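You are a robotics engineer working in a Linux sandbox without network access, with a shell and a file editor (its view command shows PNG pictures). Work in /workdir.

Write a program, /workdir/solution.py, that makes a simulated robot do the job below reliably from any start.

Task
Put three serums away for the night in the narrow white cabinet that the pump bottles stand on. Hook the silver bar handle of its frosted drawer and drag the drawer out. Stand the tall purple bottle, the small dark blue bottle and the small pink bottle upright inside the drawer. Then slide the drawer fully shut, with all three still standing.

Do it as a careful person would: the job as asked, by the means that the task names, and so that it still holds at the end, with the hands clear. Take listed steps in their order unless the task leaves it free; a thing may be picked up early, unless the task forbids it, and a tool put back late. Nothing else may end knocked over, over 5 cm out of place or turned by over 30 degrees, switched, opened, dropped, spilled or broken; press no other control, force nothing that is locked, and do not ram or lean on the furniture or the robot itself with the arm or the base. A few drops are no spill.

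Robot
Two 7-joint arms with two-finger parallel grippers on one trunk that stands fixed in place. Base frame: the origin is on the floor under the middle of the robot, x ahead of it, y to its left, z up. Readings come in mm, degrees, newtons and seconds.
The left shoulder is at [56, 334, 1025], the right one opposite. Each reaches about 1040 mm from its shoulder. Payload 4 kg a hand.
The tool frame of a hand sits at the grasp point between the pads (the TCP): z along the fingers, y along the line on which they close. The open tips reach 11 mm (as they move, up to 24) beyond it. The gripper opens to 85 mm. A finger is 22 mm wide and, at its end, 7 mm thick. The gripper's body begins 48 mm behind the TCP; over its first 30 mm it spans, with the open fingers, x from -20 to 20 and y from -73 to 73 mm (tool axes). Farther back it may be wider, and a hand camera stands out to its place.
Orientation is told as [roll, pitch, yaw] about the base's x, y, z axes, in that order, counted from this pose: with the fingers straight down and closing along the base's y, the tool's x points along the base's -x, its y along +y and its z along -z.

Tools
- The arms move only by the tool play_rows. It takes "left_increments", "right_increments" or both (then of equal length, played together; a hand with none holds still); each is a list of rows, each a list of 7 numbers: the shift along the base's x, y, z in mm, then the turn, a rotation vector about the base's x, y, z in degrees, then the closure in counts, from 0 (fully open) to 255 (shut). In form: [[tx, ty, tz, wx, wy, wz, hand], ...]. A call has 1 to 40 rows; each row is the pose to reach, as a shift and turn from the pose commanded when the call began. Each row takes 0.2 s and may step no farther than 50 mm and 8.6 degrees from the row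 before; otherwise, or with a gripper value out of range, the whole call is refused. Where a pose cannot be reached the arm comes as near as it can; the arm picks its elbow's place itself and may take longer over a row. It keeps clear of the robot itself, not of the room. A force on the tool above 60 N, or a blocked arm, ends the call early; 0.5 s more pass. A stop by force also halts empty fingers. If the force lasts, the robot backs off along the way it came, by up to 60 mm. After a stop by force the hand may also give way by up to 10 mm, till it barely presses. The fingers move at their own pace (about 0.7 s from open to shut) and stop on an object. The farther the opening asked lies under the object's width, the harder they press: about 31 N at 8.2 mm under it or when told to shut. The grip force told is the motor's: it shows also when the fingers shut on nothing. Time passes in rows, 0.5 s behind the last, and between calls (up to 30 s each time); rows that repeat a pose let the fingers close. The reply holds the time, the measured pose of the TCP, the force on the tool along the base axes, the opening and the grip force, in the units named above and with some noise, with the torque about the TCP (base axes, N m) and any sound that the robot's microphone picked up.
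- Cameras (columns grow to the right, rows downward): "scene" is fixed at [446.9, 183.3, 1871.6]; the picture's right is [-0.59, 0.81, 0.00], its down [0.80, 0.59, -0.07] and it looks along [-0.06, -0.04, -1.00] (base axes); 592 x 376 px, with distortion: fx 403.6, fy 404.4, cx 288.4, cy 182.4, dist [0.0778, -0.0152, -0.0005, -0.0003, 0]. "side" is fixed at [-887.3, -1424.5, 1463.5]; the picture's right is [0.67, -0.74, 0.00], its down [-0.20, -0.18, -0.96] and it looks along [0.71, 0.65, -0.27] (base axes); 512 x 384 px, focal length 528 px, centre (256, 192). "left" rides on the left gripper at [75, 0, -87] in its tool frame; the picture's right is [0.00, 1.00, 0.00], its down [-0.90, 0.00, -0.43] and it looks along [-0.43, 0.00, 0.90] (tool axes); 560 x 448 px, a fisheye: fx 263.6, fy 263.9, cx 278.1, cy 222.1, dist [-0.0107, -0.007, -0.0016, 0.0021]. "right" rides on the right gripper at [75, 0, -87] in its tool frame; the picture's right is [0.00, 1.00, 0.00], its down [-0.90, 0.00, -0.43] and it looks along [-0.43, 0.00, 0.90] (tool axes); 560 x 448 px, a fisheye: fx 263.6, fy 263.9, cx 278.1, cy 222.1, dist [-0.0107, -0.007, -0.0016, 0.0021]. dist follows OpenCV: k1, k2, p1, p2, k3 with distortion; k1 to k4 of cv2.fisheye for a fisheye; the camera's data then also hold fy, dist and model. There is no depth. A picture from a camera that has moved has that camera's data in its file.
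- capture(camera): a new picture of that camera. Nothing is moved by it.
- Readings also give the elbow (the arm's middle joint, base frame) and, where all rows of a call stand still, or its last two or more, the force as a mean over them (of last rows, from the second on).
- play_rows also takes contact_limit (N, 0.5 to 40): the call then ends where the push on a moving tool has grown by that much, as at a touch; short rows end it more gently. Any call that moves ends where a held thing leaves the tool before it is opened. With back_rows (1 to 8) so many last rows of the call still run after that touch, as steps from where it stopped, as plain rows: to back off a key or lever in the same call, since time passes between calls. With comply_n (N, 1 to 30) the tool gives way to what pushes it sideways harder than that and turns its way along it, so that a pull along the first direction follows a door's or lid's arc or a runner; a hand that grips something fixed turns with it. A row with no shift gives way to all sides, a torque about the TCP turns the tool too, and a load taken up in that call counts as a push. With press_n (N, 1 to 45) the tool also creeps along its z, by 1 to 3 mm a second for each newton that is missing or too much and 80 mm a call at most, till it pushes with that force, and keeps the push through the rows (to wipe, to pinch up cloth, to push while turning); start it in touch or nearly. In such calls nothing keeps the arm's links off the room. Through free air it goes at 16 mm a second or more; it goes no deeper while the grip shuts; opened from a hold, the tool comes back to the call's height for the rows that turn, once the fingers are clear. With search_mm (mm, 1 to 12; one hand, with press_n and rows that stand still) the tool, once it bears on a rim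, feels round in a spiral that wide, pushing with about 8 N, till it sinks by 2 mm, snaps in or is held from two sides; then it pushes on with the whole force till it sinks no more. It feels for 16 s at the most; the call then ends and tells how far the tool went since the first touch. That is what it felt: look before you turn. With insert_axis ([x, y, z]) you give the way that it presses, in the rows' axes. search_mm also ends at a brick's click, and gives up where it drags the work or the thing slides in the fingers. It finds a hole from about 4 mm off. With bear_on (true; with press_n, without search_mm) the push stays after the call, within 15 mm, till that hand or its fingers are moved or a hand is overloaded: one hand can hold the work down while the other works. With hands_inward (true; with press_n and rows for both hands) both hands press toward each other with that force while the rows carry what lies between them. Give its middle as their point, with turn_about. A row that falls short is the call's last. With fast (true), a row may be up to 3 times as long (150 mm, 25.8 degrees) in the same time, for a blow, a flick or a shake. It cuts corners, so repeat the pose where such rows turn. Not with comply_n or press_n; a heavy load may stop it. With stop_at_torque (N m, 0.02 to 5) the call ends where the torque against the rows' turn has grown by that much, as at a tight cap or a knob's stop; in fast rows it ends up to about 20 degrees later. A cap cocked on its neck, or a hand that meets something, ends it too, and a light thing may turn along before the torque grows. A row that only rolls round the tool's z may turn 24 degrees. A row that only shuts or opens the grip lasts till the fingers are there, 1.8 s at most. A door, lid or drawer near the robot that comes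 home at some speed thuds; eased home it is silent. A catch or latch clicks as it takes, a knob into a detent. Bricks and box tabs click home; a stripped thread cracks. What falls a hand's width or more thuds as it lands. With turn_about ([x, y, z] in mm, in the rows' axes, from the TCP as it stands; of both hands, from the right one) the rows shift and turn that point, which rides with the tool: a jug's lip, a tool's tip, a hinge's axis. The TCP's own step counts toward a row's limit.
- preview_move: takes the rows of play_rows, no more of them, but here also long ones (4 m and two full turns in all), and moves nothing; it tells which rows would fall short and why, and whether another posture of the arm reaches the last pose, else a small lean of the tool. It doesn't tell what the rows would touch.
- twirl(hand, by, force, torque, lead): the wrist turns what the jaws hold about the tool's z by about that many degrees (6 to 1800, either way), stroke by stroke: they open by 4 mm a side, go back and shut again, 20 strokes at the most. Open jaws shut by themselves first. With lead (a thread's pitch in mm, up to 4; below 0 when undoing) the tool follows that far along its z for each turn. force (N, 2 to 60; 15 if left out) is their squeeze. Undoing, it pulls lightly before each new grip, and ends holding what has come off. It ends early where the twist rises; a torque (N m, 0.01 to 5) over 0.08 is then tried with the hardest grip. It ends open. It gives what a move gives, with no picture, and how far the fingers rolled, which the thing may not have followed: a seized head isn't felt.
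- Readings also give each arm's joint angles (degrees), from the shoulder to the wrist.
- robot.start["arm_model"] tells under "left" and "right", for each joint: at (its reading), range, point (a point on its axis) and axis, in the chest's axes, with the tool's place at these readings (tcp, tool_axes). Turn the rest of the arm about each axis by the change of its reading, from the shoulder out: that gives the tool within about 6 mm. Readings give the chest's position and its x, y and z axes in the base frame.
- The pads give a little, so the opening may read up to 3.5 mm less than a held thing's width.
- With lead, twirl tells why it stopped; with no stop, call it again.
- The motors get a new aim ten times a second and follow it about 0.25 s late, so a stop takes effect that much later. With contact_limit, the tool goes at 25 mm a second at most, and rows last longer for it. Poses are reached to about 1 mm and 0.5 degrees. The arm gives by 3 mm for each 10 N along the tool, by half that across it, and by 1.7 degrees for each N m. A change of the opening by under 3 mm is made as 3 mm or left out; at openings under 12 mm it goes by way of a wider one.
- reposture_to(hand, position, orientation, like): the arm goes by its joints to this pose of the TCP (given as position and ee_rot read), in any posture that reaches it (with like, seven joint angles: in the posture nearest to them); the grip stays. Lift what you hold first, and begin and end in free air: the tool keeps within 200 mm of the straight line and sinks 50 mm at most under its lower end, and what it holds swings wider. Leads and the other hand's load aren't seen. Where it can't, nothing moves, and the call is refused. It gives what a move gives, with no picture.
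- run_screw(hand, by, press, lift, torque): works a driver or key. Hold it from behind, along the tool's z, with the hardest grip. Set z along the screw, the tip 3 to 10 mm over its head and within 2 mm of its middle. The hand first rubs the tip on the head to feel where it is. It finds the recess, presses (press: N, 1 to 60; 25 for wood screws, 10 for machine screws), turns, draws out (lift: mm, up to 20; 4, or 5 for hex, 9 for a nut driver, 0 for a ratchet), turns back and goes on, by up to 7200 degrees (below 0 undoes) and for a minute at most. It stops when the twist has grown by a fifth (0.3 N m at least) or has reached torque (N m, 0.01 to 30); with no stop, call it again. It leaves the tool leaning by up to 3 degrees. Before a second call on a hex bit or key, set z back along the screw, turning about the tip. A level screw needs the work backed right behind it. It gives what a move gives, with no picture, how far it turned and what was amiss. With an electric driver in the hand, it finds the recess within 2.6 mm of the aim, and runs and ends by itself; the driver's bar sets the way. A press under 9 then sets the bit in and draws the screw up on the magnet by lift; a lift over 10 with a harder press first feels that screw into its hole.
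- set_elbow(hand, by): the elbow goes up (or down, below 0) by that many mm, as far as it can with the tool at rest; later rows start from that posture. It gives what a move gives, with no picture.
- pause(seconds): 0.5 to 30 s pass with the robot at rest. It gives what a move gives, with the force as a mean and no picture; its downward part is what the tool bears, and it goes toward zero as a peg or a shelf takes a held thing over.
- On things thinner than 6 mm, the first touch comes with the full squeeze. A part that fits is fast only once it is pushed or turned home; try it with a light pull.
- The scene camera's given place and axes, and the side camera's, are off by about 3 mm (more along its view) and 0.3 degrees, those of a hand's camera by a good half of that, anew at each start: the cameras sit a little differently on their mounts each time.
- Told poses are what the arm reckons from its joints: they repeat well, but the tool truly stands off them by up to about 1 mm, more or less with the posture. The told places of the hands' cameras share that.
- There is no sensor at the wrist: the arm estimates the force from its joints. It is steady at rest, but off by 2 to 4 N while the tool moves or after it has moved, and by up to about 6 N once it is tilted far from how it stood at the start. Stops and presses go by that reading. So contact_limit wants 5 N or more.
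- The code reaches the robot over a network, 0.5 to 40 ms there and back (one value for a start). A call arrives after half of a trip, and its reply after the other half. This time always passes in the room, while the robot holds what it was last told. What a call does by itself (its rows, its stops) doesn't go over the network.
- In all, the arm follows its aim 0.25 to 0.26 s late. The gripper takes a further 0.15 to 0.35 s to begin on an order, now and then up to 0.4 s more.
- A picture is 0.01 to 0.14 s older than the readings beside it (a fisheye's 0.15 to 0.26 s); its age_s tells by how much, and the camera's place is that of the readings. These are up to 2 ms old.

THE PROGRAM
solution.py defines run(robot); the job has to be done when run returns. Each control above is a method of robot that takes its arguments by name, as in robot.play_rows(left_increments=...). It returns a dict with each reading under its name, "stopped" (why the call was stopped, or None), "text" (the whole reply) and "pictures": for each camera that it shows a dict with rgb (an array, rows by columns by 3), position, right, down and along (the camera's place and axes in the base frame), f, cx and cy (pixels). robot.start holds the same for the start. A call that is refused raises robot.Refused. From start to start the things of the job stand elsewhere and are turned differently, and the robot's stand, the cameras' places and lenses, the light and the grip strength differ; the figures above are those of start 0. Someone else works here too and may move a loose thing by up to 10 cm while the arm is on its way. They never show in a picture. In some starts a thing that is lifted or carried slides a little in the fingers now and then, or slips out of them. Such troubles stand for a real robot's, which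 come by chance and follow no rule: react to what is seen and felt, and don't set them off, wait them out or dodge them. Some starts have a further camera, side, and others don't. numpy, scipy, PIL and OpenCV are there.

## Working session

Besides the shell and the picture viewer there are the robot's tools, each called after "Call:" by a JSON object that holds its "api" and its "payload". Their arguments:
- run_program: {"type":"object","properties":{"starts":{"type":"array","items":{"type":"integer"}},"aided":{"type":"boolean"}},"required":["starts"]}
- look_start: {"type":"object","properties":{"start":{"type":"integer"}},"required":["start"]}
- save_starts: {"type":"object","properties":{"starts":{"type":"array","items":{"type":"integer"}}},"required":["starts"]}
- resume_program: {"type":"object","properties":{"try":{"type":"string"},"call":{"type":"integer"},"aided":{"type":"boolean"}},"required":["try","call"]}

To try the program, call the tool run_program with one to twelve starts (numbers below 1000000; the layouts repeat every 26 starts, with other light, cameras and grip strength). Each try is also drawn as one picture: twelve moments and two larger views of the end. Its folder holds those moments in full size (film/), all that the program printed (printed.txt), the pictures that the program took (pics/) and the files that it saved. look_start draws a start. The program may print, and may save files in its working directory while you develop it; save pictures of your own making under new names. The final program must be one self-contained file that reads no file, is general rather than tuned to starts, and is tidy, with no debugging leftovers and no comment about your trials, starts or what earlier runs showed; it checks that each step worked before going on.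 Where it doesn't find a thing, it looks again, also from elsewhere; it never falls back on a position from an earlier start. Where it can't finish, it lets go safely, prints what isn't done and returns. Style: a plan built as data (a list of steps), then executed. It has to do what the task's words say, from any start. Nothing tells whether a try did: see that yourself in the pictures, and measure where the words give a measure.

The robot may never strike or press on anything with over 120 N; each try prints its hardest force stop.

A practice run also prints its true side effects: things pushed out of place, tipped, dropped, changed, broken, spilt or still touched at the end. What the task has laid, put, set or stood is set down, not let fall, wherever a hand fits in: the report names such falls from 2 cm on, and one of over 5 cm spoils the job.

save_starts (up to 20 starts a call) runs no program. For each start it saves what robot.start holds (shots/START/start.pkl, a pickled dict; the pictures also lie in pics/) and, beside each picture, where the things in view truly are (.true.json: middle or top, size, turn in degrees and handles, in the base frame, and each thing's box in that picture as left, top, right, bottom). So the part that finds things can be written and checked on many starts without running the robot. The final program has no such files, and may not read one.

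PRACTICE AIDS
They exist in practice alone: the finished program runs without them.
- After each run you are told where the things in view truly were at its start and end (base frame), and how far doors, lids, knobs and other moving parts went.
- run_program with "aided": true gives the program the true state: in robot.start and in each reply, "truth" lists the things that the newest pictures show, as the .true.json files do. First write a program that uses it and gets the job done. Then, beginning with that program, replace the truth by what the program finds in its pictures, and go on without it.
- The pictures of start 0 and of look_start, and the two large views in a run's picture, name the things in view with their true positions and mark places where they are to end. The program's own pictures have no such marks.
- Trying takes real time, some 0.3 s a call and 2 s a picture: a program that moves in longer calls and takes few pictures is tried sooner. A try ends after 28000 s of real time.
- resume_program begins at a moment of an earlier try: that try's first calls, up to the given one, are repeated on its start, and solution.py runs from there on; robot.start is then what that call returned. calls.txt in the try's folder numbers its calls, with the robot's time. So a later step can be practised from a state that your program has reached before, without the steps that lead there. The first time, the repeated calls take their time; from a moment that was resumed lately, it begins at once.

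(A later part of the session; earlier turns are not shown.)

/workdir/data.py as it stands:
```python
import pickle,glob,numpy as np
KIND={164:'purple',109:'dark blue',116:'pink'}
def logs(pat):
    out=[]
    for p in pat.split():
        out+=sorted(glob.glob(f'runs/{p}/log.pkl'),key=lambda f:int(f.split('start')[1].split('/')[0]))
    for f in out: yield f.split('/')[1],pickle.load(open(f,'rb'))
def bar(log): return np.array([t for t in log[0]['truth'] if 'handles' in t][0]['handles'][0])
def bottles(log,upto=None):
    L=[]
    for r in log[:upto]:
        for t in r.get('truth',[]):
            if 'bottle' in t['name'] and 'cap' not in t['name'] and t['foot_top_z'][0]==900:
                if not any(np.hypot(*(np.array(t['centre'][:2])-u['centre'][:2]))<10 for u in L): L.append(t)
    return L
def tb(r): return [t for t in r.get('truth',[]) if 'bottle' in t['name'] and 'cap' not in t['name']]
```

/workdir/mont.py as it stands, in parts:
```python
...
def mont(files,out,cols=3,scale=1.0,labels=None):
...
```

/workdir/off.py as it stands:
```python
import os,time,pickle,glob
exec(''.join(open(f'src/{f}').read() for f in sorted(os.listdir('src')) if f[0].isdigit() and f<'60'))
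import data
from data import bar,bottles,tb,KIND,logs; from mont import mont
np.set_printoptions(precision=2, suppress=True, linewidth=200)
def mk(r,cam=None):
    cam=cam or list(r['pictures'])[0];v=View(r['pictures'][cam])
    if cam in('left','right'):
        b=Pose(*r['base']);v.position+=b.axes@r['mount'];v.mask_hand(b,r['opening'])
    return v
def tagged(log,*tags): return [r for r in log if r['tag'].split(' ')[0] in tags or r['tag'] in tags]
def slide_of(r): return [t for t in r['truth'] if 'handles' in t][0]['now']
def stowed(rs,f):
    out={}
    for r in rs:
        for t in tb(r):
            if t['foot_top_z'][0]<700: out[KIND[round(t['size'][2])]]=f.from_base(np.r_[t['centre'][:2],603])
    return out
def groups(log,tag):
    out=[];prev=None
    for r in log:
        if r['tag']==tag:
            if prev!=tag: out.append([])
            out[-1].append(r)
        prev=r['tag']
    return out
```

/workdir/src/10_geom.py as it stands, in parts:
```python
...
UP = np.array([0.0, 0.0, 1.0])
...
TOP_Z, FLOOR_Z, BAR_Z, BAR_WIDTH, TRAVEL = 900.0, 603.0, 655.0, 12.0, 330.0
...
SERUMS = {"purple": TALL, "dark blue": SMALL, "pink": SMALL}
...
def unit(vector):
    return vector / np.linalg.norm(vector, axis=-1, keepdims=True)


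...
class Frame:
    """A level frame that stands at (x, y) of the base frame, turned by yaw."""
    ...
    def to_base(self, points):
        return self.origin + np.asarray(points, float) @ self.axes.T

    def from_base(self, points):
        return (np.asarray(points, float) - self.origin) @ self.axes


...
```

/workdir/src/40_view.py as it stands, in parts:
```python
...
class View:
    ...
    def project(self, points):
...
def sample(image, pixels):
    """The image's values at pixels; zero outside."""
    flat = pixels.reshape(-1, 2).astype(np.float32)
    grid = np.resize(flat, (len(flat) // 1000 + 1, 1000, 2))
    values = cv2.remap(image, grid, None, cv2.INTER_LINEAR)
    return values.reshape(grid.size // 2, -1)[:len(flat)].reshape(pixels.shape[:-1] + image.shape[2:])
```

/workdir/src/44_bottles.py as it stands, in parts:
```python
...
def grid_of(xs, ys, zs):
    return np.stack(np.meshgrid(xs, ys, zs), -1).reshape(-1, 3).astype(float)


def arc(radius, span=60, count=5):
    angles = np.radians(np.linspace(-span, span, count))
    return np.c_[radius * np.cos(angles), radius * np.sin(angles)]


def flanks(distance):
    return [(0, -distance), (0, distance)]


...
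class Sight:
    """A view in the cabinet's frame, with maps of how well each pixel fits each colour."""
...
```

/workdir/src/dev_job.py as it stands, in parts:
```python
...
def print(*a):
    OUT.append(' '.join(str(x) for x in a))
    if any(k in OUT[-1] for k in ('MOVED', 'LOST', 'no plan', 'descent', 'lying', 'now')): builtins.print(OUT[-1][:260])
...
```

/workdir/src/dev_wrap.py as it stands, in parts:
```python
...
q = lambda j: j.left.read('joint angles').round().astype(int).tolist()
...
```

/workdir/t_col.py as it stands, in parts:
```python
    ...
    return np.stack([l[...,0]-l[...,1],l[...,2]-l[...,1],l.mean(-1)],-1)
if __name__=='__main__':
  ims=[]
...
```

Call:
{"api": "run_program", "payload": {"starts": [0,1,2,3,4,5,7,8,10,11,17,18], "aided": true}}

```text
start 0: the program ran to its end; ended at 104 s after 66 calls; force stops 0; side effects: serum was dropped, not set down; serum bottle was let fall 35 cm into its place; picture: runs/019_start0/film.png
truly, at the start (base frame, mm): serum cabinet drawer middle [829.0, 172.0, 647.0], slid to 0.0 (shut 0.0, open 330.0); serum bottle middle [661.0, 151.0, 982.0], turned 42.0 degrees; serum bottle middle [706.0, 114.0, 955.0], turned -135.0 degrees; serum bottle middle [868.0, -8.0, 958.0], turned -64.0 degrees
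truly, at the end (base frame, mm): serum cabinet drawer middle [602.0, -55.0, 647.0], slid to 321.5 (shut 0.0, open 330.0); serum bottle middle [611.0, -49.0, 685.0], turned 44.0 degrees; serum cabinet drawer inside top [633.0, -25.0, 603.0], turned -45.0 degrees; serum bottle middle [706.0, 114.0, 955.0], turned -135.0 degrees; serum bottle middle [868.0, -8.0, 958.0], turned -64.0 degrees; serum bottle cap middle [611.0, -49.0, 754.0], turned 44.0 degrees; firming serum box middle [582.0, 51.0, 693.0], turned -42.0 degrees; hydra serum box middle [625.0, 10.0, 693.0], turned -47.0 degrees; calm serum box middle [667.0, -32.0, 693.0], turned -44.0 degrees; firming serum box middle [643.0, 113.0, 693.0], turned -45.0 degrees; hydra serum box middle [684.0, 69.0, 693.0], turned -47.0 degrees; daily toner box middle [709.0, -76.0, 693.0], turned -46.0 degrees; serum bottle cap middle [706.0, 114.0, 1000.0], turned -135.0 degrees; calm serum box middle [727.0, 27.0, 693.0], turned -48.0 degrees; daily toner box middle [769.0, -14.0, 693.0], turned -47.0 degrees; serum bottle middle [745.0, 209.0, 959.0], turned -55.0 degrees
truly, parts that move: serum cabinet drawer slides from 0 (shut) to 330 (open) mm: 0 at the start, 0 to 321.5 on the way, 321.5 at the end; backrest release lever turns from 0 (shut) to 25 (open) degrees: -0 at the start, -0 to -0 on the way, -0 at the end
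drop purple [181. -17. 960.]
Stopped: emulated. Not done: s; s; s.

start 1: the program ran to its end; ended at 236 s after 149 calls; force stops 0; side effects: serum was dropped, not set down; serum bottle was let fall 15 cm into its place; picture: runs/019_start1/film.png
truly, at the start (base frame, mm): serum cabinet drawer middle [829.0, 172.0, 647.0], slid to 0.0 (shut 0.0, open 330.0); serum bottle middle [672.0, 165.0, 982.0], turned 176.0 degrees; serum bottle middle [793.0, 129.0, 955.0], turned -135.0 degrees; serum bottle middle [789.0, 69.0, 958.0], turned 48.0 degrees; serum bottle cap middle [672.0, 165.0, 1051.0], turned 176.0 degrees
truly, at the end (base frame, mm): serum cabinet drawer middle [602.0, -56.0, 647.0], slid to 321.9 (shut 0.0, open 330.0); serum bottle middle [592.0, -179.0, 685.0], turned 130.0 degrees; serum cabinet drawer inside top [632.0, -25.0, 603.0], turned -45.0 degrees; serum bottle middle [526.0, -151.0, 659.0], turned 169.0 degrees; serum bottle middle [620.0, -112.0, 661.0], turned 6.0 degrees; serum bottle cap middle [510.0, -162.0, 700.0], turned 169.0 degrees; serum bottle cap middle [592.0, -179.0, 754.0], turned 130.0 degrees; firming serum box middle [581.0, 51.0, 693.0], turned -42.0 degrees; hydra serum box middle [624.0, 10.0, 693.0], turned -47.0 degrees; calm serum box middle [667.0, -33.0, 693.0], turned -43.0 degrees; firming serum box middle [643.0, 112.0, 693.0], turned -45.0 degrees; hydra serum box middle [684.0, 69.0, 693.0], turned -47.0 degrees; daily toner box middle [709.0, -76.0, 693.0], turned -46.0 degrees; calm serum box middle [726.0, 27.0, 693.0], turned -48.0 degrees; daily toner box middle [769.0, -14.0, 693.0], turned -47.0 degrees; backrest release lever middle [707.0, -526.0, 608.0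], turned to -0.0 degrees (shut 0.0, open 25.0)
truly, parts that move: serum cabinet drawer slides from 0 (shut) to 330 (open) mm: 0 at the start, 0 to 321.9 on the way, 321.9 at the end; backrest release lever turns from 0 (shut) to 25 (open) degrees: -0 at the start, -0 to -0 on the way, -0 at the end
drop dark blue [104. -22. 727.]
Stopped: emulated. Not done: s.

start 2: the program ran to its end; ended at 105 s after 66 calls; force stops 0; side effects: serum was dropped, not set down; serum bottle was let fall 16 cm into its place; picture: runs/019_start2/film.png
truly, at the start (base frame, mm): serum cabinet drawer middle [935.0, 137.0, 647.0], slid to 0.0 (shut 0.0, open 330.0); serum bottle middle [757.0, 166.0, 982.0], turned -163.0 degrees; serum bottle middle [803.0, 88.0, 955.0], turned -135.0 degrees; serum bottle middle [950.0, -32.0, 958.0], turned -81.0 degrees; serum bottle cap middle [757.0, 166.0, 1051.0], turned -163.0 degrees
truly, at the end (base frame, mm): serum cabinet drawer middle [708.0, -91.0, 647.0], slid to 321.2 (shut 0.0, open 330.0); serum bottle middle [753.0, 13.0, 863.0], turned 178.0 degrees; serum cabinet drawer inside top [739.0, -60.0, 603.0], turned -45.0 degrees; serum bottle middle [803.0, 88.0, 955.0], turned -135.0 degrees; serum bottle middle [950.0, -32.0, 958.0], turned -81.0 degrees; firming serum box middle [688.0, 16.0, 693.0], turned -42.0 degrees; serum bottle cap middle [766.0, 25.0, 929.0], turned 178.0 degrees; hydra serum box middle [730.0, -25.0, 693.0], turned -49.0 degrees; calm serum box middle [774.0, -68.0, 693.0], turned -43.0 degrees; firming serum box middle [749.0, 78.0, 693.0], turned -45.0 degrees; hydra serum box middle [790.0, 34.0, 693.0], turned -47.0 degrees; daily toner box middle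 [815.0, -111.0, 693.0], turned -46.0 degrees; serum bottle cap middle [803.0, 88.0, 1000.0], turned -135.0 degrees; calm serum box middle [833.0, -8.0, 693.0], turned -48.0 degrees; daily toner box middle [875.0, -49.0, 693.0], turned -47.0 degrees; serum bottle middle [842.0, 182.0, 959.0], turned -55.0 degrees
truly, parts that move: serum cabinet drawer slides from 0 (shut) to 330 (open) mm: 0 at the start, 0 to 321.2 on the way, 321.2 at the end; backrest release lever turns from 0 (shut) to 25 (open) degrees: -0 at the start, -0 to -0 on the way, -0 at the end
drop purple [260.  29. 960.]
Stopped: emulated. Not done: s; s; s.

start 3: the program ran to its end; ended at 108 s after 66 calls; force stops 0; side effects: serum was dropped, not set down; serum bottle was let fall 33 cm into its place; picture: runs/019_start3/film.png
truly, at the start (base frame, mm): serum cabinet drawer middle [900.0, 172.0, 647.0], slid to 0.0 (shut 0.0, open 330.0); serum bottle middle [876.0, -18.0, 982.0], turned -150.0 degrees; serum bottle middle [866.0, 131.0, 955.0], turned -135.0 degrees; serum bottle middle [752.0, 163.0, 958.0], turned 79.0 degrees
truly, at the end (base frame, mm): serum cabinet drawer middle [673.0, -55.0, 647.0], slid to 321.2 (shut 0.0, open 330.0); serum bottle middle [645.0, -202.0, 685.0], turned 149.0 degrees; serum cabinet drawer inside top [703.0, -25.0, 603.0], turned -45.0 degrees; serum bottle middle [866.0, 131.0, 955.0], turned -135.0 degrees; serum bottle middle [752.0, 163.0, 958.0], turned 79.0 degrees; serum bottle cap middle [645.0, -202.0, 754.0], turned 149.0 degrees; firming serum box middle [653.0, 52.0, 693.0], turned -42.0 degrees; hydra serum box middle [695.0, 10.0, 693.0], turned -47.0 degrees; calm serum box middle [738.0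, -32.0, 693.0], turned -43.0 degrees; firming serum box middle [714.0, 113.0, 693.0], turned -45.0 degrees; hydra serum box middle [755.0, 69.0, 693.0], turned -47.0 degrees; daily toner box middle [780.0, -76.0, 693.0], turned -46.0 degrees; calm serum box middle [797.0, 27.0, 693.0], turned -48.0 degrees; daily toner box middle [840.0, -14.0, 693.0], turned -47.0 degrees; serum bottle cap middle [866.0, 131.0, 1000.0], turned -135.0 degrees; backrest release lever middle [778.0, -526.0, 608.0], turned to -0.0 degrees (shut 0.0, open 25.0)
truly, parts that move: serum cabinet drawer slides from 0 (shut) to 330 (open) mm: 0 at the start, 0 to 321.2 on the way, 321.2 at the end; backrest release lever turns from 0 (shut) to 25 (open) degrees: -0 at the start, -0 to -0 on the way, -0 at the end
drop purple [102. -85. 918.]
Stopped: emulated. Not done: s; s; s.

start 4: the program ran to its end; ended at 107 s after 66 calls; force stops 0; side effects: serum tipped; serum was dropped, not set down; picture: runs/019_start4/film.png
truly, at the start (base frame, mm): serum cabinet drawer middle [900.0, 172.0, 647.0], slid to 0.0 (shut 0.0, open 330.0); serum bottle middle [738.0, 205.0, 982.0], turned 66.0 degrees; serum bottle middle [836.0, 100.0, 955.0], turned -135.0 degrees; serum bottle middle [868.0, 41.0, 958.0], turned 128.0 degrees; serum bottle cap middle [738.0, 205.0, 1051.0], turned 66.0 degrees; serum bottle cap middle [836.0, 100.0, 1000.0], turned -135.0 degrees
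truly, at the end (base frame, mm): serum cabinet drawer middle [674.0, -54.0, 647.0], slid to 319.1 (shut 0.0, open 330.0); serum bottle middle [696.0, -118.0, 622.0], turned 119.0 degrees; serum cabinet drawer inside top [705.0, -23.0, 603.0], turned -45.0 degrees; serum bottle middle [836.0, 100.0, 955.0], turned -135.0 degrees; serum bottle middle [868.0, 41.0, 958.0], turned 128.0 degrees; firming serum box middle [654.0, 53.0, 693.0], turned -42.0 degrees; hydra serum box middle [697.0, 12.0, 693.0], turned -48.0 degrees; calm serum box middle [740.0, -31.0, 693.0], turned -43.0 degrees; firming serum box middle [716.0, 114.0, 693.0], turned -45.0 degrees; hydra serum box middle [756.0, 71.0, 693.0], turned -47.0 degrees; daily toner box middle [794.0, -52.0, 693.0], turned -52.0 degrees; calm serum box middle [799.0, 29.0, 693.0], turned -48.0 degrees; serum bottle cap middle [757.0, -85.0, 622.0], turned 119.0 degrees; daily toner box middle [842.0, -13.0, 693.0], turned -46.0 degrees; serum bottle cap middle [836.0, 100.0, 1000.0], turned -135.0 degrees; serum bottle middle [875.0, 194.0, 959.0], turned -55.0 degrees
truly, parts that move: serum cabinet drawer slides from 0 (shut) to 330 (open) mm: 0 at the start, 0 to 319.1 on the way, 319.1 at the end; backrest release lever turns from 0 (shut) to 25 (open) degrees: -0 at the start, -0 to -0 on the way, -0 at the end
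drop purple [102. -85. 918.]
Stopped: emulated. Not done: s; s; s.

start 5: the program ran to its end; ended at 237 s after 148 calls; force stops 0; side effects: serum tipped; serum was dropped, not set down; picture: runs/019_start5/film.png
truly, at the start (base frame, mm): serum cabinet drawer middle [829.0, 172.0, 647.0], slid to 0.0 (shut 0.0, open 330.0); serum bottle middle [807.0, 60.0, 982.0], turned -175.0 degrees; serum bottle middle [718.0, 54.0, 955.0], turned -135.0 degrees; serum bottle middle [701.0, 197.0, 958.0], turned -39.0 degrees; serum bottle cap middle [754.0, 228.0, 1016.0], turned -53.0 degrees; serum bottle cap middle [718.0, 54.0, 1000.0], turned -135.0 degrees; serum bottle middle [754.0, 228.0, 963.0], turned -53.0 degrees; serum bottle middle [757.0, 148.0, 959.0], turned -55.0 degrees; serum bottle cap middle [807.0, 60.0, 1051.0], turned -175.0 degrees
truly, at the end (base frame, mm): serum cabinet drawer middle [602.0, -56.0, 647.0], slid to 321.9 (shut 0.0, open 330.0); serum bottle middle [591.0, -181.0, 685.0], turned 139.0 degrees; serum cabinet drawer inside top [632.0, -25.0, 603.0], turned -45.0 degrees; serum bottle middle [618.0, -112.0, 658.0], turned -140.0 degrees; serum bottle middle [516.0, -45.0, 618.0], turned 73.0 degrees; serum bottle cap middle [591.0, -181.0, 754.0], turned 139.0 degrees; firming serum box middle [581.0, 51.0, 693.0], turned -42.0 degrees; hydra serum box middle [624.0, 10.0, 693.0], turned -47.0 degrees; serum bottle cap middle [618.0, -112.0, 703.0], turned -140.0 degrees; calm serum box middle [667.0, -33.0, 693.0], turned -43.0 degrees; firming serum box middle [643.0, 112.0, 693.0], turned -45.0 degrees; hydra serum box middle [684.0, 69.0, 693.0], turned -47.0 degrees; daily toner box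 middle [709.0, -76.0, 693.0], turned -46.0 degrees; calm serum box middle [726.0, 27.0, 693.0], turned -48.0 degrees; daily toner box middle [769.0, -14.0, 693.0], turned -47.0 degrees; serum bottle middle [757.0, 148.0, 959.0], turned -55.0 degrees
truly, parts that move: serum cabinet drawer slides from 0 (shut) to 330 (open) mm: 0 at the start, 0 to 321.9 on the way, 321.9 at the end; backrest release lever turns from 0 (shut) to 25 (open) degrees: -0 at the start, -0 to -0 on the way, -0 at the end
drop pink [105. -22. 684.]
Stopped: emulated. Not done: s.

start 7: the program ran to its end; ended at 228 s after 148 calls; force stops 0; side effects: serum was dropped, not set down; serum bottle was let fall 16 cm into its place; picture: runs/019_start7/film.png
truly, at the start (base frame, mm): serum cabinet drawer middle [865.0, 207.0, 647.0], slid to 0.0 (shut 0.0, open 330.0); serum bottle middle [652.0, 212.0, 982.0], turned -71.0 degrees; serum bottle middle [729.0, 162.0, 955.0], turned -135.0 degrees; serum bottle middle [815.0, 131.0, 958.0], turned 55.0 degrees; serum bottle cap middle [652.0, 212.0, 1051.0], turned -71.0 degrees; serum bottle cap middle [729.0, 162.0, 1000.0], turned -135.0 degrees
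truly, at the end (base frame, mm): serum cabinet drawer middle [639.0, -18.0, 647.0], slid to 319.1 (shut 0.0, open 330.0); serum bottle middle [630.0, -144.0, 685.0], turned -123.0 degrees; serum cabinet drawer inside top [670.0, 12.0, 603.0], turned -45.0 degrees; serum bottle middle [657.0, -76.0, 658.0], turned -148.0 degrees; serum bottle middle [722.0, 42.0, 838.0], turned 50.0 degrees; serum bottle cap middle [630.0, -144.0, 754.0], turned -123.0 degrees; firming serum box middle [619.0, 88.0, 693.0], turned -42.0 degrees; hydra serum box middle [661.0, 47.0, 693.0], turned -47.0 degrees; serum bottle cap middle [657.0, -76.0, 703.0], turned -148.0 degrees; calm serum box middle [704.0, 5.0, 693.0], turned -43.0 degrees; firming serum box middle [680.0, 150.0, 693.0], turned -45.0 degrees; hydra serum box middle [721.0, 106.0, 693.0], turned -47.0 degrees; daily toner box middle [746.0, -39.0, 693.0], turned -46.0 degrees; calm serum box middle [764.0, 64.0, 693.0], turned -48.0 degrees; daily toner box middle [806.0, 23.0, 693.0], turned -47.0 degrees; serum bottle middle [768.0, 256.0, 959.0], turned -55.0 degrees
truly, parts that move: serum cabinet drawer slides from 0 (shut) to 330 (open) mm: 0 at the start, 0 to 319.1 on the way, 319.1 at the end; backrest release lever turns from 0 (shut) to 25 (open) degrees: -0 at the start, -0 to -0 on the way, -0 at the end
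drop pink [256. -22. 961.]
Stopped: emulated. Not done: s.

start 8: the program ran to its end; ended at 232 s after 148 calls; force stops 0; side effects: serum was dropped, not set down; serum bottle was let fall 27 cm into its place; picture: runs/019_start8/film.png
truly, at the start (base frame, mm): serum cabinet drawer middle [900.0, 172.0, 647.0], slid to 0.0 (shut 0.0, open 330.0); serum bottle middle [866.0, 57.0, 982.0], turned -38.0 degrees; serum bottle middle [860.0, 125.0, 955.0], turned -135.0 degrees; serum bottle middle [786.0, 217.0, 958.0], turned -15.0 degrees
truly, at the end (base frame, mm): serum cabinet drawer middle [673.0, -55.0, 647.0], slid to 321.0 (shut 0.0, open 330.0); serum bottle middle [662.0, -180.0, 685.0], turned -116.0 degrees; serum cabinet drawer inside top [704.0, -25.0, 603.0], turned -45.0 degrees; serum bottle middle [688.0, -111.0, 658.0], turned -178.0 degrees; serum bottle middle [597.0, -156.0, 662.0], turned -84.0 degrees; serum bottle cap middle [662.0, -180.0, 754.0], turned -116.0 degrees; firming serum box middle [653.0, 52.0, 693.0], turned -42.0 degrees; hydra serum box middle [695.0, 11.0, 693.0], turned -47.0 degrees; serum bottle cap middle [688.0, -111.0, 703.0], turned -178.0 degrees; calm serum box middle [738.0, -32.0, 693.0], turned -43.0 degrees; firming serum box middle [714.0, 113.0, 693.0], turned -45.0 degrees; hydra serum box middle [755.0, 69.0, 693.0], turned -47.0 degrees; daily toner box middle [780.0, -76.0, 693.0], turned -46.0 degrees; calm serum box middle [798.0, 28.0, 693.0], turned -48.0 degrees; daily toner box middle [840.0, -13.0, 693.0], turned -47.0 degrees; backrest release lever middle [778.0, -526.0, 608.0], turned to -0.0 degrees (shut 0.0, open 25.0)
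truly, parts that move: serum cabinet drawer slides from 0 (shut) to 330 (open) mm: 0 at the start, 0 to 321 on the way, 321 at the end; backrest release lever turns from 0 (shut) to 25 (open) degrees: -0 at the start, -0 to -0 on the way, -0 at the end
drop pink [103. -22. 832.]
Stopped: emulated. Not done: s.

start 10: the program ran to its end; ended at 170 s after 107 calls; force stops 0; side effects: serum tipped; serum was dropped, not set down; picture: runs/019_start10/film.png
truly, at the start (base frame, mm): serum cabinet drawer middle [900.0, 172.0, 647.0], slid to 0.0 (shut 0.0, open 330.0); serum bottle middle [724.0, 205.0, 982.0], turned 88.0 degrees; serum bottle middle [777.0, 114.0, 955.0], turned -135.0 degrees; serum bottle middle [901.0, 106.0, 958.0], turned 173.0 degrees; serum bottle cap middle [724.0, 205.0, 1051.0], turned 88.0 degrees
truly, at the end (base frame, mm): serum cabinet drawer middle [674.0, -55.0, 647.0], slid to 320.2 (shut 0.0, open 330.0); serum bottle middle [664.0, -179.0, 685.0], turned 40.0 degrees; serum cabinet drawer inside top [704.0, -24.0, 603.0], turned -45.0 degrees; serum bottle middle [664.0, -118.0, 618.0], turned 138.0 degrees; serum bottle middle [901.0, 106.0, 958.0], turned 173.0 degrees; serum bottle cap middle [664.0, -179.0, 754.0], turned 40.0 degrees; serum bottle cap middle [634.0, -152.0, 618.0], turned 138.0 degrees; firming serum box middle [653.0, 52.0, 693.0], turned -42.0 degrees; hydra serum box middle [696.0, 11.0, 693.0], turned -47.0 degrees; calm serum box middle [739.0, -31.0, 693.0], turned -43.0 degrees; firming serum box middle [715.0, 114.0, 693.0], turned -45.0 degrees; hydra serum box middle [755.0, 70.0, 693.0], turned -47.0 degrees; daily toner box middle [781.0, -75.0, 693.0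], turned -46.0 degrees; calm serum box middle [798.0, 28.0, 693.0], turned -48.0 degrees; daily toner box middle [841.0, -13.0, 693.0], turned -47.0 degrees; serum bottle middle [816.0, 208.0, 959.0], turned -55.0 degrees
truly, parts that move: serum cabinet drawer slides from 0 (shut) to 330 (open) mm: 0 at the start, 0 to 320.2 on the way, 320.2 at the end; backrest release lever turns from 0 (shut) to 25 (open) degrees: -0 at the start, -0 to -0 on the way, -0 at the end
drop dark blue [210. -37. 961.]
Stopped: emulated. Not done: s; s.

start 11: the program ran to its end; ended at 168 s after 107 calls; force stops 0; side effects: serum tipped; serum was dropped, not set down; serum bottle was let fall 35 cm into its place; picture: runs/019_start11/film.png
truly, at the start (base frame, mm): serum cabinet drawer middle [935.0, 207.0, 647.0], slid to 0.0 (shut 0.0, open 330.0); serum bottle middle [768.0, 238.0, 982.0], turned 114.0 degrees; serum bottle middle [818.0, 83.0, 955.0], turned -135.0 degrees; serum bottle middle [877.0, 118.0, 958.0], turned 144.0 degrees; serum bottle cap middle [768.0, 238.0, 1051.0], turned 114.0 degrees; serum bottle cap middle [818.0, 83.0, 1000.0], turned -135.0 degrees
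truly, at the end (base frame, mm): serum cabinet drawer middle [709.0, -20.0, 647.0], slid to 320.9 (shut 0.0, open 330.0); serum bottle middle [699.0, -146.0, 685.0], turned 60.0 degrees; serum cabinet drawer inside top [739.0, 11.0, 603.0], turned -45.0 degrees; serum bottle middle [757.0, -87.0, 618.0], turned 106.0 degrees; serum bottle middle [877.0, 118.0, 958.0], turned 144.0 degrees; serum bottle cap middle [699.0, -146.0, 754.0], turned 60.0 degrees; firming serum box middle [688.0, 87.0, 693.0], turned -42.0 degrees; hydra serum box middle [731.0, 46.0, 693.0], turned -47.0 degrees; calm serum box middle [774.0, 3.0, 693.0], turned -43.0 degrees; firming serum box middle [750.0, 149.0, 693.0], turned -45.0 degrees; hydra serum box middle [790.0, 105.0, 693.0], turned -47.0 degrees; daily toner box middle [822.0, -36.0, 693.0], turned -34.0 degrees; calm serum box middle [833.0, 63.0, 693.0], turned -48.0 degrees; serum bottle cap middle [801.0, -75.0, 618.0], turned 106.0 degrees; serum bottle middle [857.0, 177.0, 959.0], turned -55.0 degrees; daily toner box middle [876.0, 22.0, 693.0], turned -47.0 degrees
truly, parts that move: serum cabinet drawer slides from 0 (shut) to 330 (open) mm: 0 at the start, 0 to 320.9 on the way, 320.9 at the end; backrest release lever turns from 0 (shut) to 25 (open) degrees: -0 at the start, -0 to -0 on the way, -0 at the end
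drop dark blue [169. -55. 918.]
Stopped: emulated. Not done: s; s.

start 17: the program ran to its end; ended at 194 s after 128 calls; force stops 0; side effects: serum tipped; serum was dropped, not set down; picture: runs/019_start17/film.png
truly, at the start (base frame, mm): serum cabinet drawer middle [865.0, 207.0, 647.0], slid to 0.0 (shut 0.0, open 330.0); serum bottle middle [809.0, 130.0, 982.0], turned -23.0 degrees; serum bottle middle [741.0, 150.0, 955.0], turned -135.0 degrees; serum bottle middle [795.0, 32.0, 958.0], turned -54.0 degrees; serum bottle cap middle [741.0, 150.0, 1000.0], turned -135.0 degrees; serum bottle cap middle [809.0, 130.0, 1051.0], turned -23.0 degrees; serum bottle cap middle [777.0, 323.0, 1016.0], turned -53.0 degrees; serum bottle middle [780.0, 244.0, 959.0], turned -55.0 degrees; serum bottle middle [777.0, 323.0, 963.0], turned -53.0 degrees
truly, at the end (base frame, mm): serum cabinet drawer middle [637.0, -20.0, 647.0], slid to 321.8 (shut 0.0, open 330.0); serum bottle middle [627.0, -147.0, 685.0], turned -69.0 degrees; serum cabinet drawer inside top [668.0, 10.0, 603.0], turned -45.0 degrees; serum bottle middle [567.0, -106.0, 618.0], turned 8.0 degrees; serum bottle middle [795.0, 32.0, 958.0], turned -54.0 degrees; serum bottle cap middle [573.0, -151.0, 618.0], turned 8.0 degrees; serum bottle cap middle [627.0, -147.0, 754.0], turned -69.0 degrees; hydra serum box middle [660.0, 45.0, 693.0], turned -47.0 degrees; calm serum box middle [703.0, 3.0, 693.0], turned -43.0 degrees; serum bottle middle [780.0, 244.0, 959.0], turned -55.0 degrees; firming serum box middle [617.0, 86.0, 693.0], turned -42.0 degrees; daily toner box middle [744.0, -41.0, 693.0], turned -46.0 degrees; serum bottle middle [929.0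, 161.0, 986.0], turned -42.0 degrees; serum bottle middle [868.0, 226.0, 966.0], turned -41.0 degrees; serum bottle cap middle [777.0, 323.0, 1016.0], turned -53.0 degrees; serum bottle middle [839.0, 273.0, 965.0], turned -57.0 degrees
truly, parts that move: serum cabinet drawer slides from 0 (shut) to 330 (open) mm: 0 at the start, 0 to 321.8 on the way, 321.8 at the end; backrest release lever turns from 0 (shut) to 25 (open) degrees: -0 at the start, -0 to -0 on the way, -0 at the end
drop dark blue [318.  12. 961.]
Stopped: emulated. Not done: s; s.

start 18: the program ran to its end; ended at 146 s after 89 calls; force stops 0; side effects: serum tipped; serum was dropped, not set down; picture: runs/019_start18/film.png
truly, at the start (base frame, mm): serum cabinet drawer middle [900.0, 172.0, 647.0], slid to 0.0 (shut 0.0, open 330.0); serum bottle middle [861.0, 37.0, 982.0], turned 161.0 degrees; serum bottle middle [776.0, 115.0, 955.0], turned -135.0 degrees; serum bottle middle [860.0, 113.0, 958.0], turned 45.0 degrees; serum bottle cap middle [776.0, 115.0, 1000.0], turned -135.0 degrees; serum bottle cap middle [812.0, 288.0, 1016.0], turned -53.0 degrees; serum bottle middle [815.0, 209.0, 959.0], turned -55.0 degrees; serum bottle middle [812.0, 288.0, 963.0], turned -53.0 degrees
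truly, at the end (base frame, mm): serum cabinet drawer middle [672.0, -56.0, 647.0], slid to 322.0 (shut 0.0, open 330.0); serum bottle middle [607.0, -96.0, 622.0], turned 33.0 degrees; serum cabinet drawer inside top [703.0, -25.0, 603.0], turned -45.0 degrees; serum bottle middle [776.0, 115.0, 955.0], turned -135.0 degrees; serum bottle middle [860.0, 113.0, 958.0], turned 45.0 degrees; firming serum box middle [652.0, 51.0, 693.0], turned -42.0 degrees; hydra serum box middle [695.0, 10.0, 693.0], turned -48.0 degrees; serum bottle cap middle [570.0, -39.0, 622.0], turned 33.0 degrees; calm serum box middle [738.0, -33.0, 693.0], turned -43.0 degrees; firming serum box middle [714.0, 112.0, 693.0], turned -45.0 degrees; hydra serum box middle [754.0, 69.0, 693.0], turned -47.0 degrees; daily toner box middle [779.0, -77.0, 693.0], turned -46.0 degrees; serum bottle cap middle [776.0, 115.0, 1000.0], turned -135.0 degrees; calm serum box middle [797.0, 27.0, 693.0], turned -48.0 degrees; daily toner box middle [840.0, -14.0, 693.0], turned -47.0 degrees; serum bottle middle [815.0, 209.0, 959.0], turned -55.0 degrees
truly, parts that move: serum cabinet drawer slides from 0 (shut) to 330 (open) mm: 0 at the start, 0 to 322 on the way, 322 at the end; backrest release lever turns from 0 (shut) to 25 (open) degrees: -0 at the start, -0 to -0 on the way, -0 at the end
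drop purple [102. -85. 749.]
Stopped: emulated. Not done: s; s; s.
```

```bash
cd /workdir && grep -h "not reached" runs/019_*/out.txt | sort | uniq -c; python - <<'E'
from off import *
ims=[];lab=[]
for name,log in logs('019*'):
    g=groups(log,'drawer_tour')[-1]
    ims.append(g[0]['pictures']['left']['rgb'][40:380,100:460,::-1].copy());lab.append(name[9:])
mont(ims,'tmp/m.png',4,1.25,lab)
E
```

```text
(no output)
```

View /workdir/tmp/m.png

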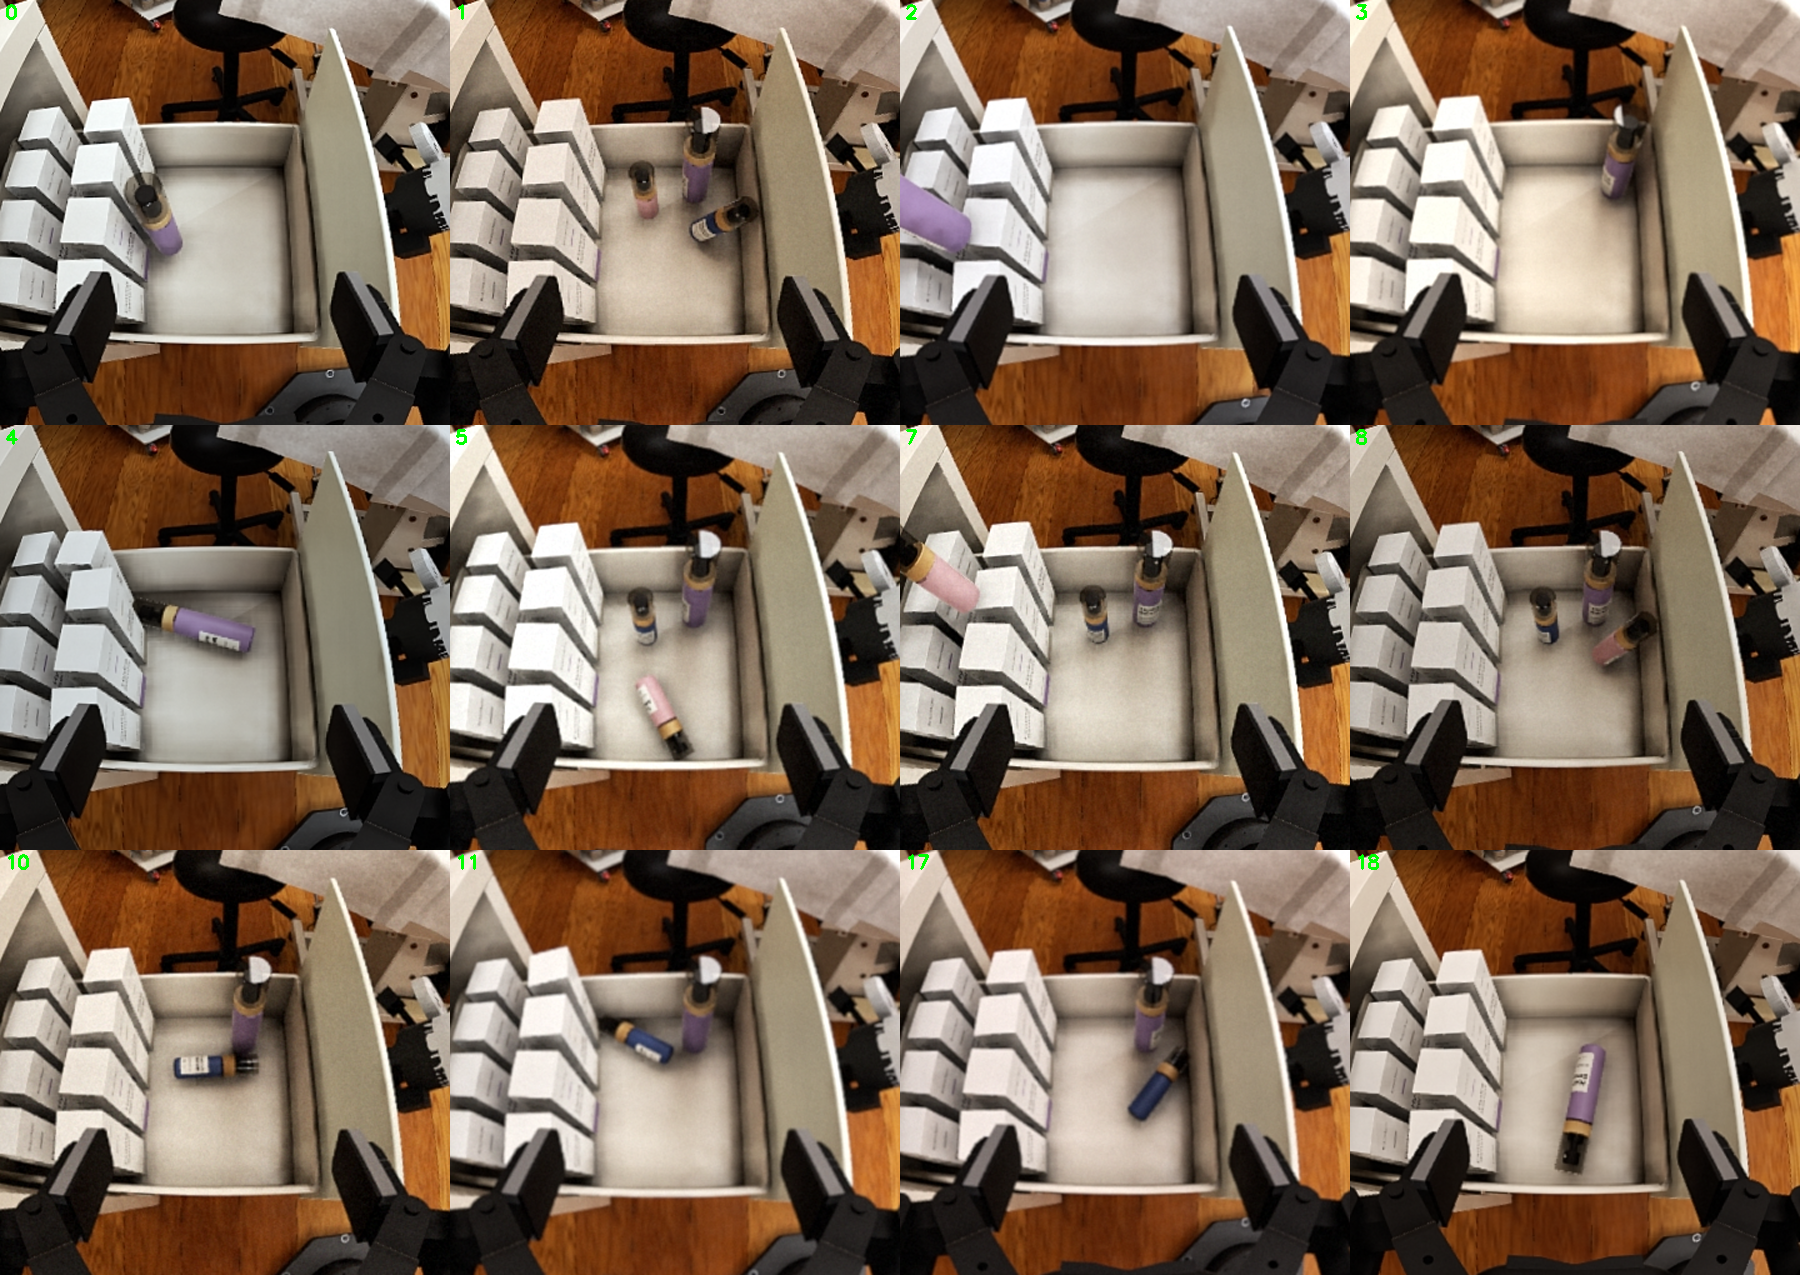

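```bash
cd /workdir && cat > t_any.py <<'E'
from off import *
import sys
def spots(s,feet,axes,heights,rim):
    aside=unit(np.cross(axes,s.eye-feet))
    basis=np.stack([np.cross(aside,axes),aside,np.broadcast_to(axes,aside.shape)],-2)
    steps=np.array([(*st,h) for h in heights for st in rim])
    return s.view.project(s.frame.to_base(feet[...,None,:]+steps@basis))
def parts(s,name,feet,axes):
    b=SERUMS[name];r=b.radius
    sh=lambda c,h,rim: sample(s.maps[c],spots(s,feet,axes,h,rim)).mean(-1)
    collar=sh('gold',[b.neck-10,b.neck-3],arc(r))-(sh('gold',[b.neck-7],flanks(r+4))+sh('gold',[b.shoulder-3],arc(r,30,3)))/2
    hs=np.linspace(8,b.shoulder-5,7)
    body=sh(name,hs,arc(r))-sh(name,hs,flanks(r+4))
    pump=sh('black',[b.neck+4,b.pump-9,b.pump-1],flanks(0.35*r))
    return np.stack([collar,body,pump],-1)
def score(S,name,feet,axes):
    p=np.maximum(np.mean([parts(s,name,feet,axes) for s in S],0),0)
    return ((p[:,0]+0.02)*(p[:,1]+0.01)*(p[:,2]+0.15))**(1/3),p
def resting(b,P):
    x,y,level,u,v=P.T
    tilt=np.minimum(np.hypot(u,v),np.pi/2);az=np.arctan2(v,u)
    axes=np.c_[np.sin(tilt)*np.cos(az),np.sin(tilt)*np.sin(az),np.cos(tilt)]
    feet=np.c_[np.c_[x,y]-axes[:,:2]*(b.neck-7),level+b.radius*np.sin(tilt)]
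    return feet,axes
def search(S,name,regions,rng):
    b=SERUMS[name]
    P=np.vstack([np.c_[rng.uniform(*x,n),rng.uniform(*y,n),np.full(n,z),rng.uniform(-1.8,1.8,(n,2))] for x,y,z,n in regions])
    for spread in (8,6,4,3,2,1.5,1,0):
        F,p=score(S,name,*resting(b,P))
        best=P[np.argsort(-F)[:40]]
        P=np.vstack([best,np.repeat(best,30,0)+rng.normal(0,spread,(1200,5))*[1,1,0,0.02,0.02]])
    k=F.argmax();f,a=resting(b,best[:1])
    return f[0],a[0],F[k],p[k]
if __name__=='__main__':
  ims=[];lab=[]
  for name,log in logs(sys.argv[1]):
    G=groups(log,sys.argv[2])
    for g in G[-1:] if len(sys.argv)>3 else G:
        f=Frame(*g[0]['frame']);sl=slide_of(g[0])
        floor=grid_of(np.arange(62,225,6)-sl,np.arange(-112,113,6),[FLOOR_Z])
        S=[Sight(mk(r),f,floor) for r in g]
        T={KIND[round(t['size'][2])]:t for r in g for t in tb(r) if t['foot_top_z'][0]<850}
        im=g[0]['pictures']['left']['rgb'][:,:,::-1].copy()
        for n,t in T.items():
            t0=time.time()
            foot,ax,F,p=search(S,n,[((50-sl,260-sl),(-125,125),603,12000),((220-sl,340-sl),(-125,125),783,6000)],np.random.default_rng(0))
            c=f.from_base(t['centre'])
            print(name[9:],n[:4],'err',(foot+ax*t['size'][2]/2-c).round(),'tilt %d/%d'%(np.degrees(np.arccos(ax[2])),t['tilt']),'F %.2f'%F,p,'%.1fs'%(time.time()-t0))
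E
python t_any.py '019*' drawer_tour last
```

```text
0 purp err [ 2. -3.  0.] tilt 1/0 F 0.55 [0.3  0.53 0.78] 0.7s
1 purp err [-1. -9.  2.] tilt 7/0 F 0.45 [0.5  0.23 0.56] 0.7s
1 dark err [-5. -6.  1.] tilt 15/26 F 0.37 [0.29 0.18 0.71] 0.6s
1 pink err [-0. -6.  1.] tilt 5/0 F 0.53 [0.49 0.38 0.61] 0.7s
2 purp err [10. -4.  4.] tilt 10/15 F 0.48 [0.36 0.46 0.45] 0.7s
3 purp err [ -0. -10.   2.] tilt 11/0 F 0.31 [0.23 0.11 0.77] 0.7s
4 purp err [ 5. -0.  4.] tilt 86/90 F 0.62 [0.39 0.64 0.74] 0.7s
5 purp err [-0. -3.  2.] tilt 7/0 F 0.48 [0.51 0.31 0.5 ] 0.7s
5 dark err [ 3. -1.  1.] tilt 9/0 F 0.37 [0.43 0.16 0.47] 0.7s
5 pink err [1. 1. 3.] tilt 87/90 F 0.52 [0.49 0.36 0.6 ] 0.7s
7 purp err [ 1. -3.  2.] tilt 7/0 F 0.35 [0.33 0.17 0.56] 0.7s
7 dark err [ 3. -2.  1.] tilt 7/0 F 0.39 [0.46 0.17 0.55] 0.7s
7 pink err [2. 1. 5.] tilt 8/15 F 0.58 [0.49 0.4  0.77] 0.7s
8 purp err [ 1. -5.  2.] tilt 7/0 F 0.36 [0.35 0.18 0.55] 0.7s
8 dark err [ 1. -2.  1.] tilt 6/0 F 0.44 [0.46 0.23 0.6 ] 0.7s
8 pink err [ 2.  0. -0.] tilt 25/23 F 0.39 [0.3  0.17 0.88] 0.7s
10 purp err [ 0. -8.  2.] tilt 11/0 F 0.46 [0.49 0.24 0.61] 0.7s
10 dark err [3. 0. 3.] tilt 86/90 F 0.42 [0.24 0.33 0.69] 0.7s
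11 purp err [ 1. -5.  2.] tilt 7/0 F 0.44 [0.43 0.27 0.54] 0.8s
11 dark err [-1.  0.  1.] tilt 89/90 F 0.70 [0.75 0.6  0.6 ] 0.7s
17 purp err [ 1. -6.  2.] tilt 7/0 F 0.41 [0.39 0.24 0.51] 0.7s
17 dark err [ 0. -0.  0.] tilt 90/90 F 0.59 [0.44 0.59 0.59] 0.7s
18 purp err [ 1. -3. -0.] tilt 90/90 F 0.67 [0.78 0.5  0.6 ] 0.7s
```

```bash
cd /workdir && cat > t_ov.py <<'E'
from t_any import *
ims=[]
for name,log in logs('019_start18 019_start17 019_start5 019_start10'):
    g=groups(log,'drawer_tour')[-1];f=Frame(*g[0]['frame'])
    for r in (g[0],g[3]):
        s=Sight(mk(r),f);im=cv2.resize(r['pictures']['left']['rgb'][:,:,::-1],None,fx=5,fy=5,interpolation=cv2.INTER_CUBIC)
        caps=[f.from_base(t['centre']) for q in g for t in q['truth'] if 'cap' in t['name']];C=[]
        for t in {round(t['size'][2]):t for q in g for t in tb(q) if t['foot_top_z'][0]<850}.values():
            c=f.from_base(t['centre']);b=SERUMS[KIND[round(t['size'][2])]];ax=UP
            if t['tilt']>3:
                k=[q for q in caps if abs(q[2]-c[2])<3]
                if not k: continue
                ax=unit(k[0]-c)
            foot=c-ax*t['size'][2]/2
            for h in (0,b.shoulder,b.neck,b.height):
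                for p in spots(s,foot,ax,[h],arc(b.radius,90,9)): cv2.circle(im,tuple(((p+.5)*5).astype(int)),1,(0,255,0),-1)
            C.append(s.view.project(f.to_base(c)))
        x,y=(np.mean(C,0)*5).astype(int);ims.append(im[max(y-280,0):y+280,x-220:x+220])
mont(ims,'tmp/m.png',4,1)
E
python t_ov.py
```

```text
(no output)
```

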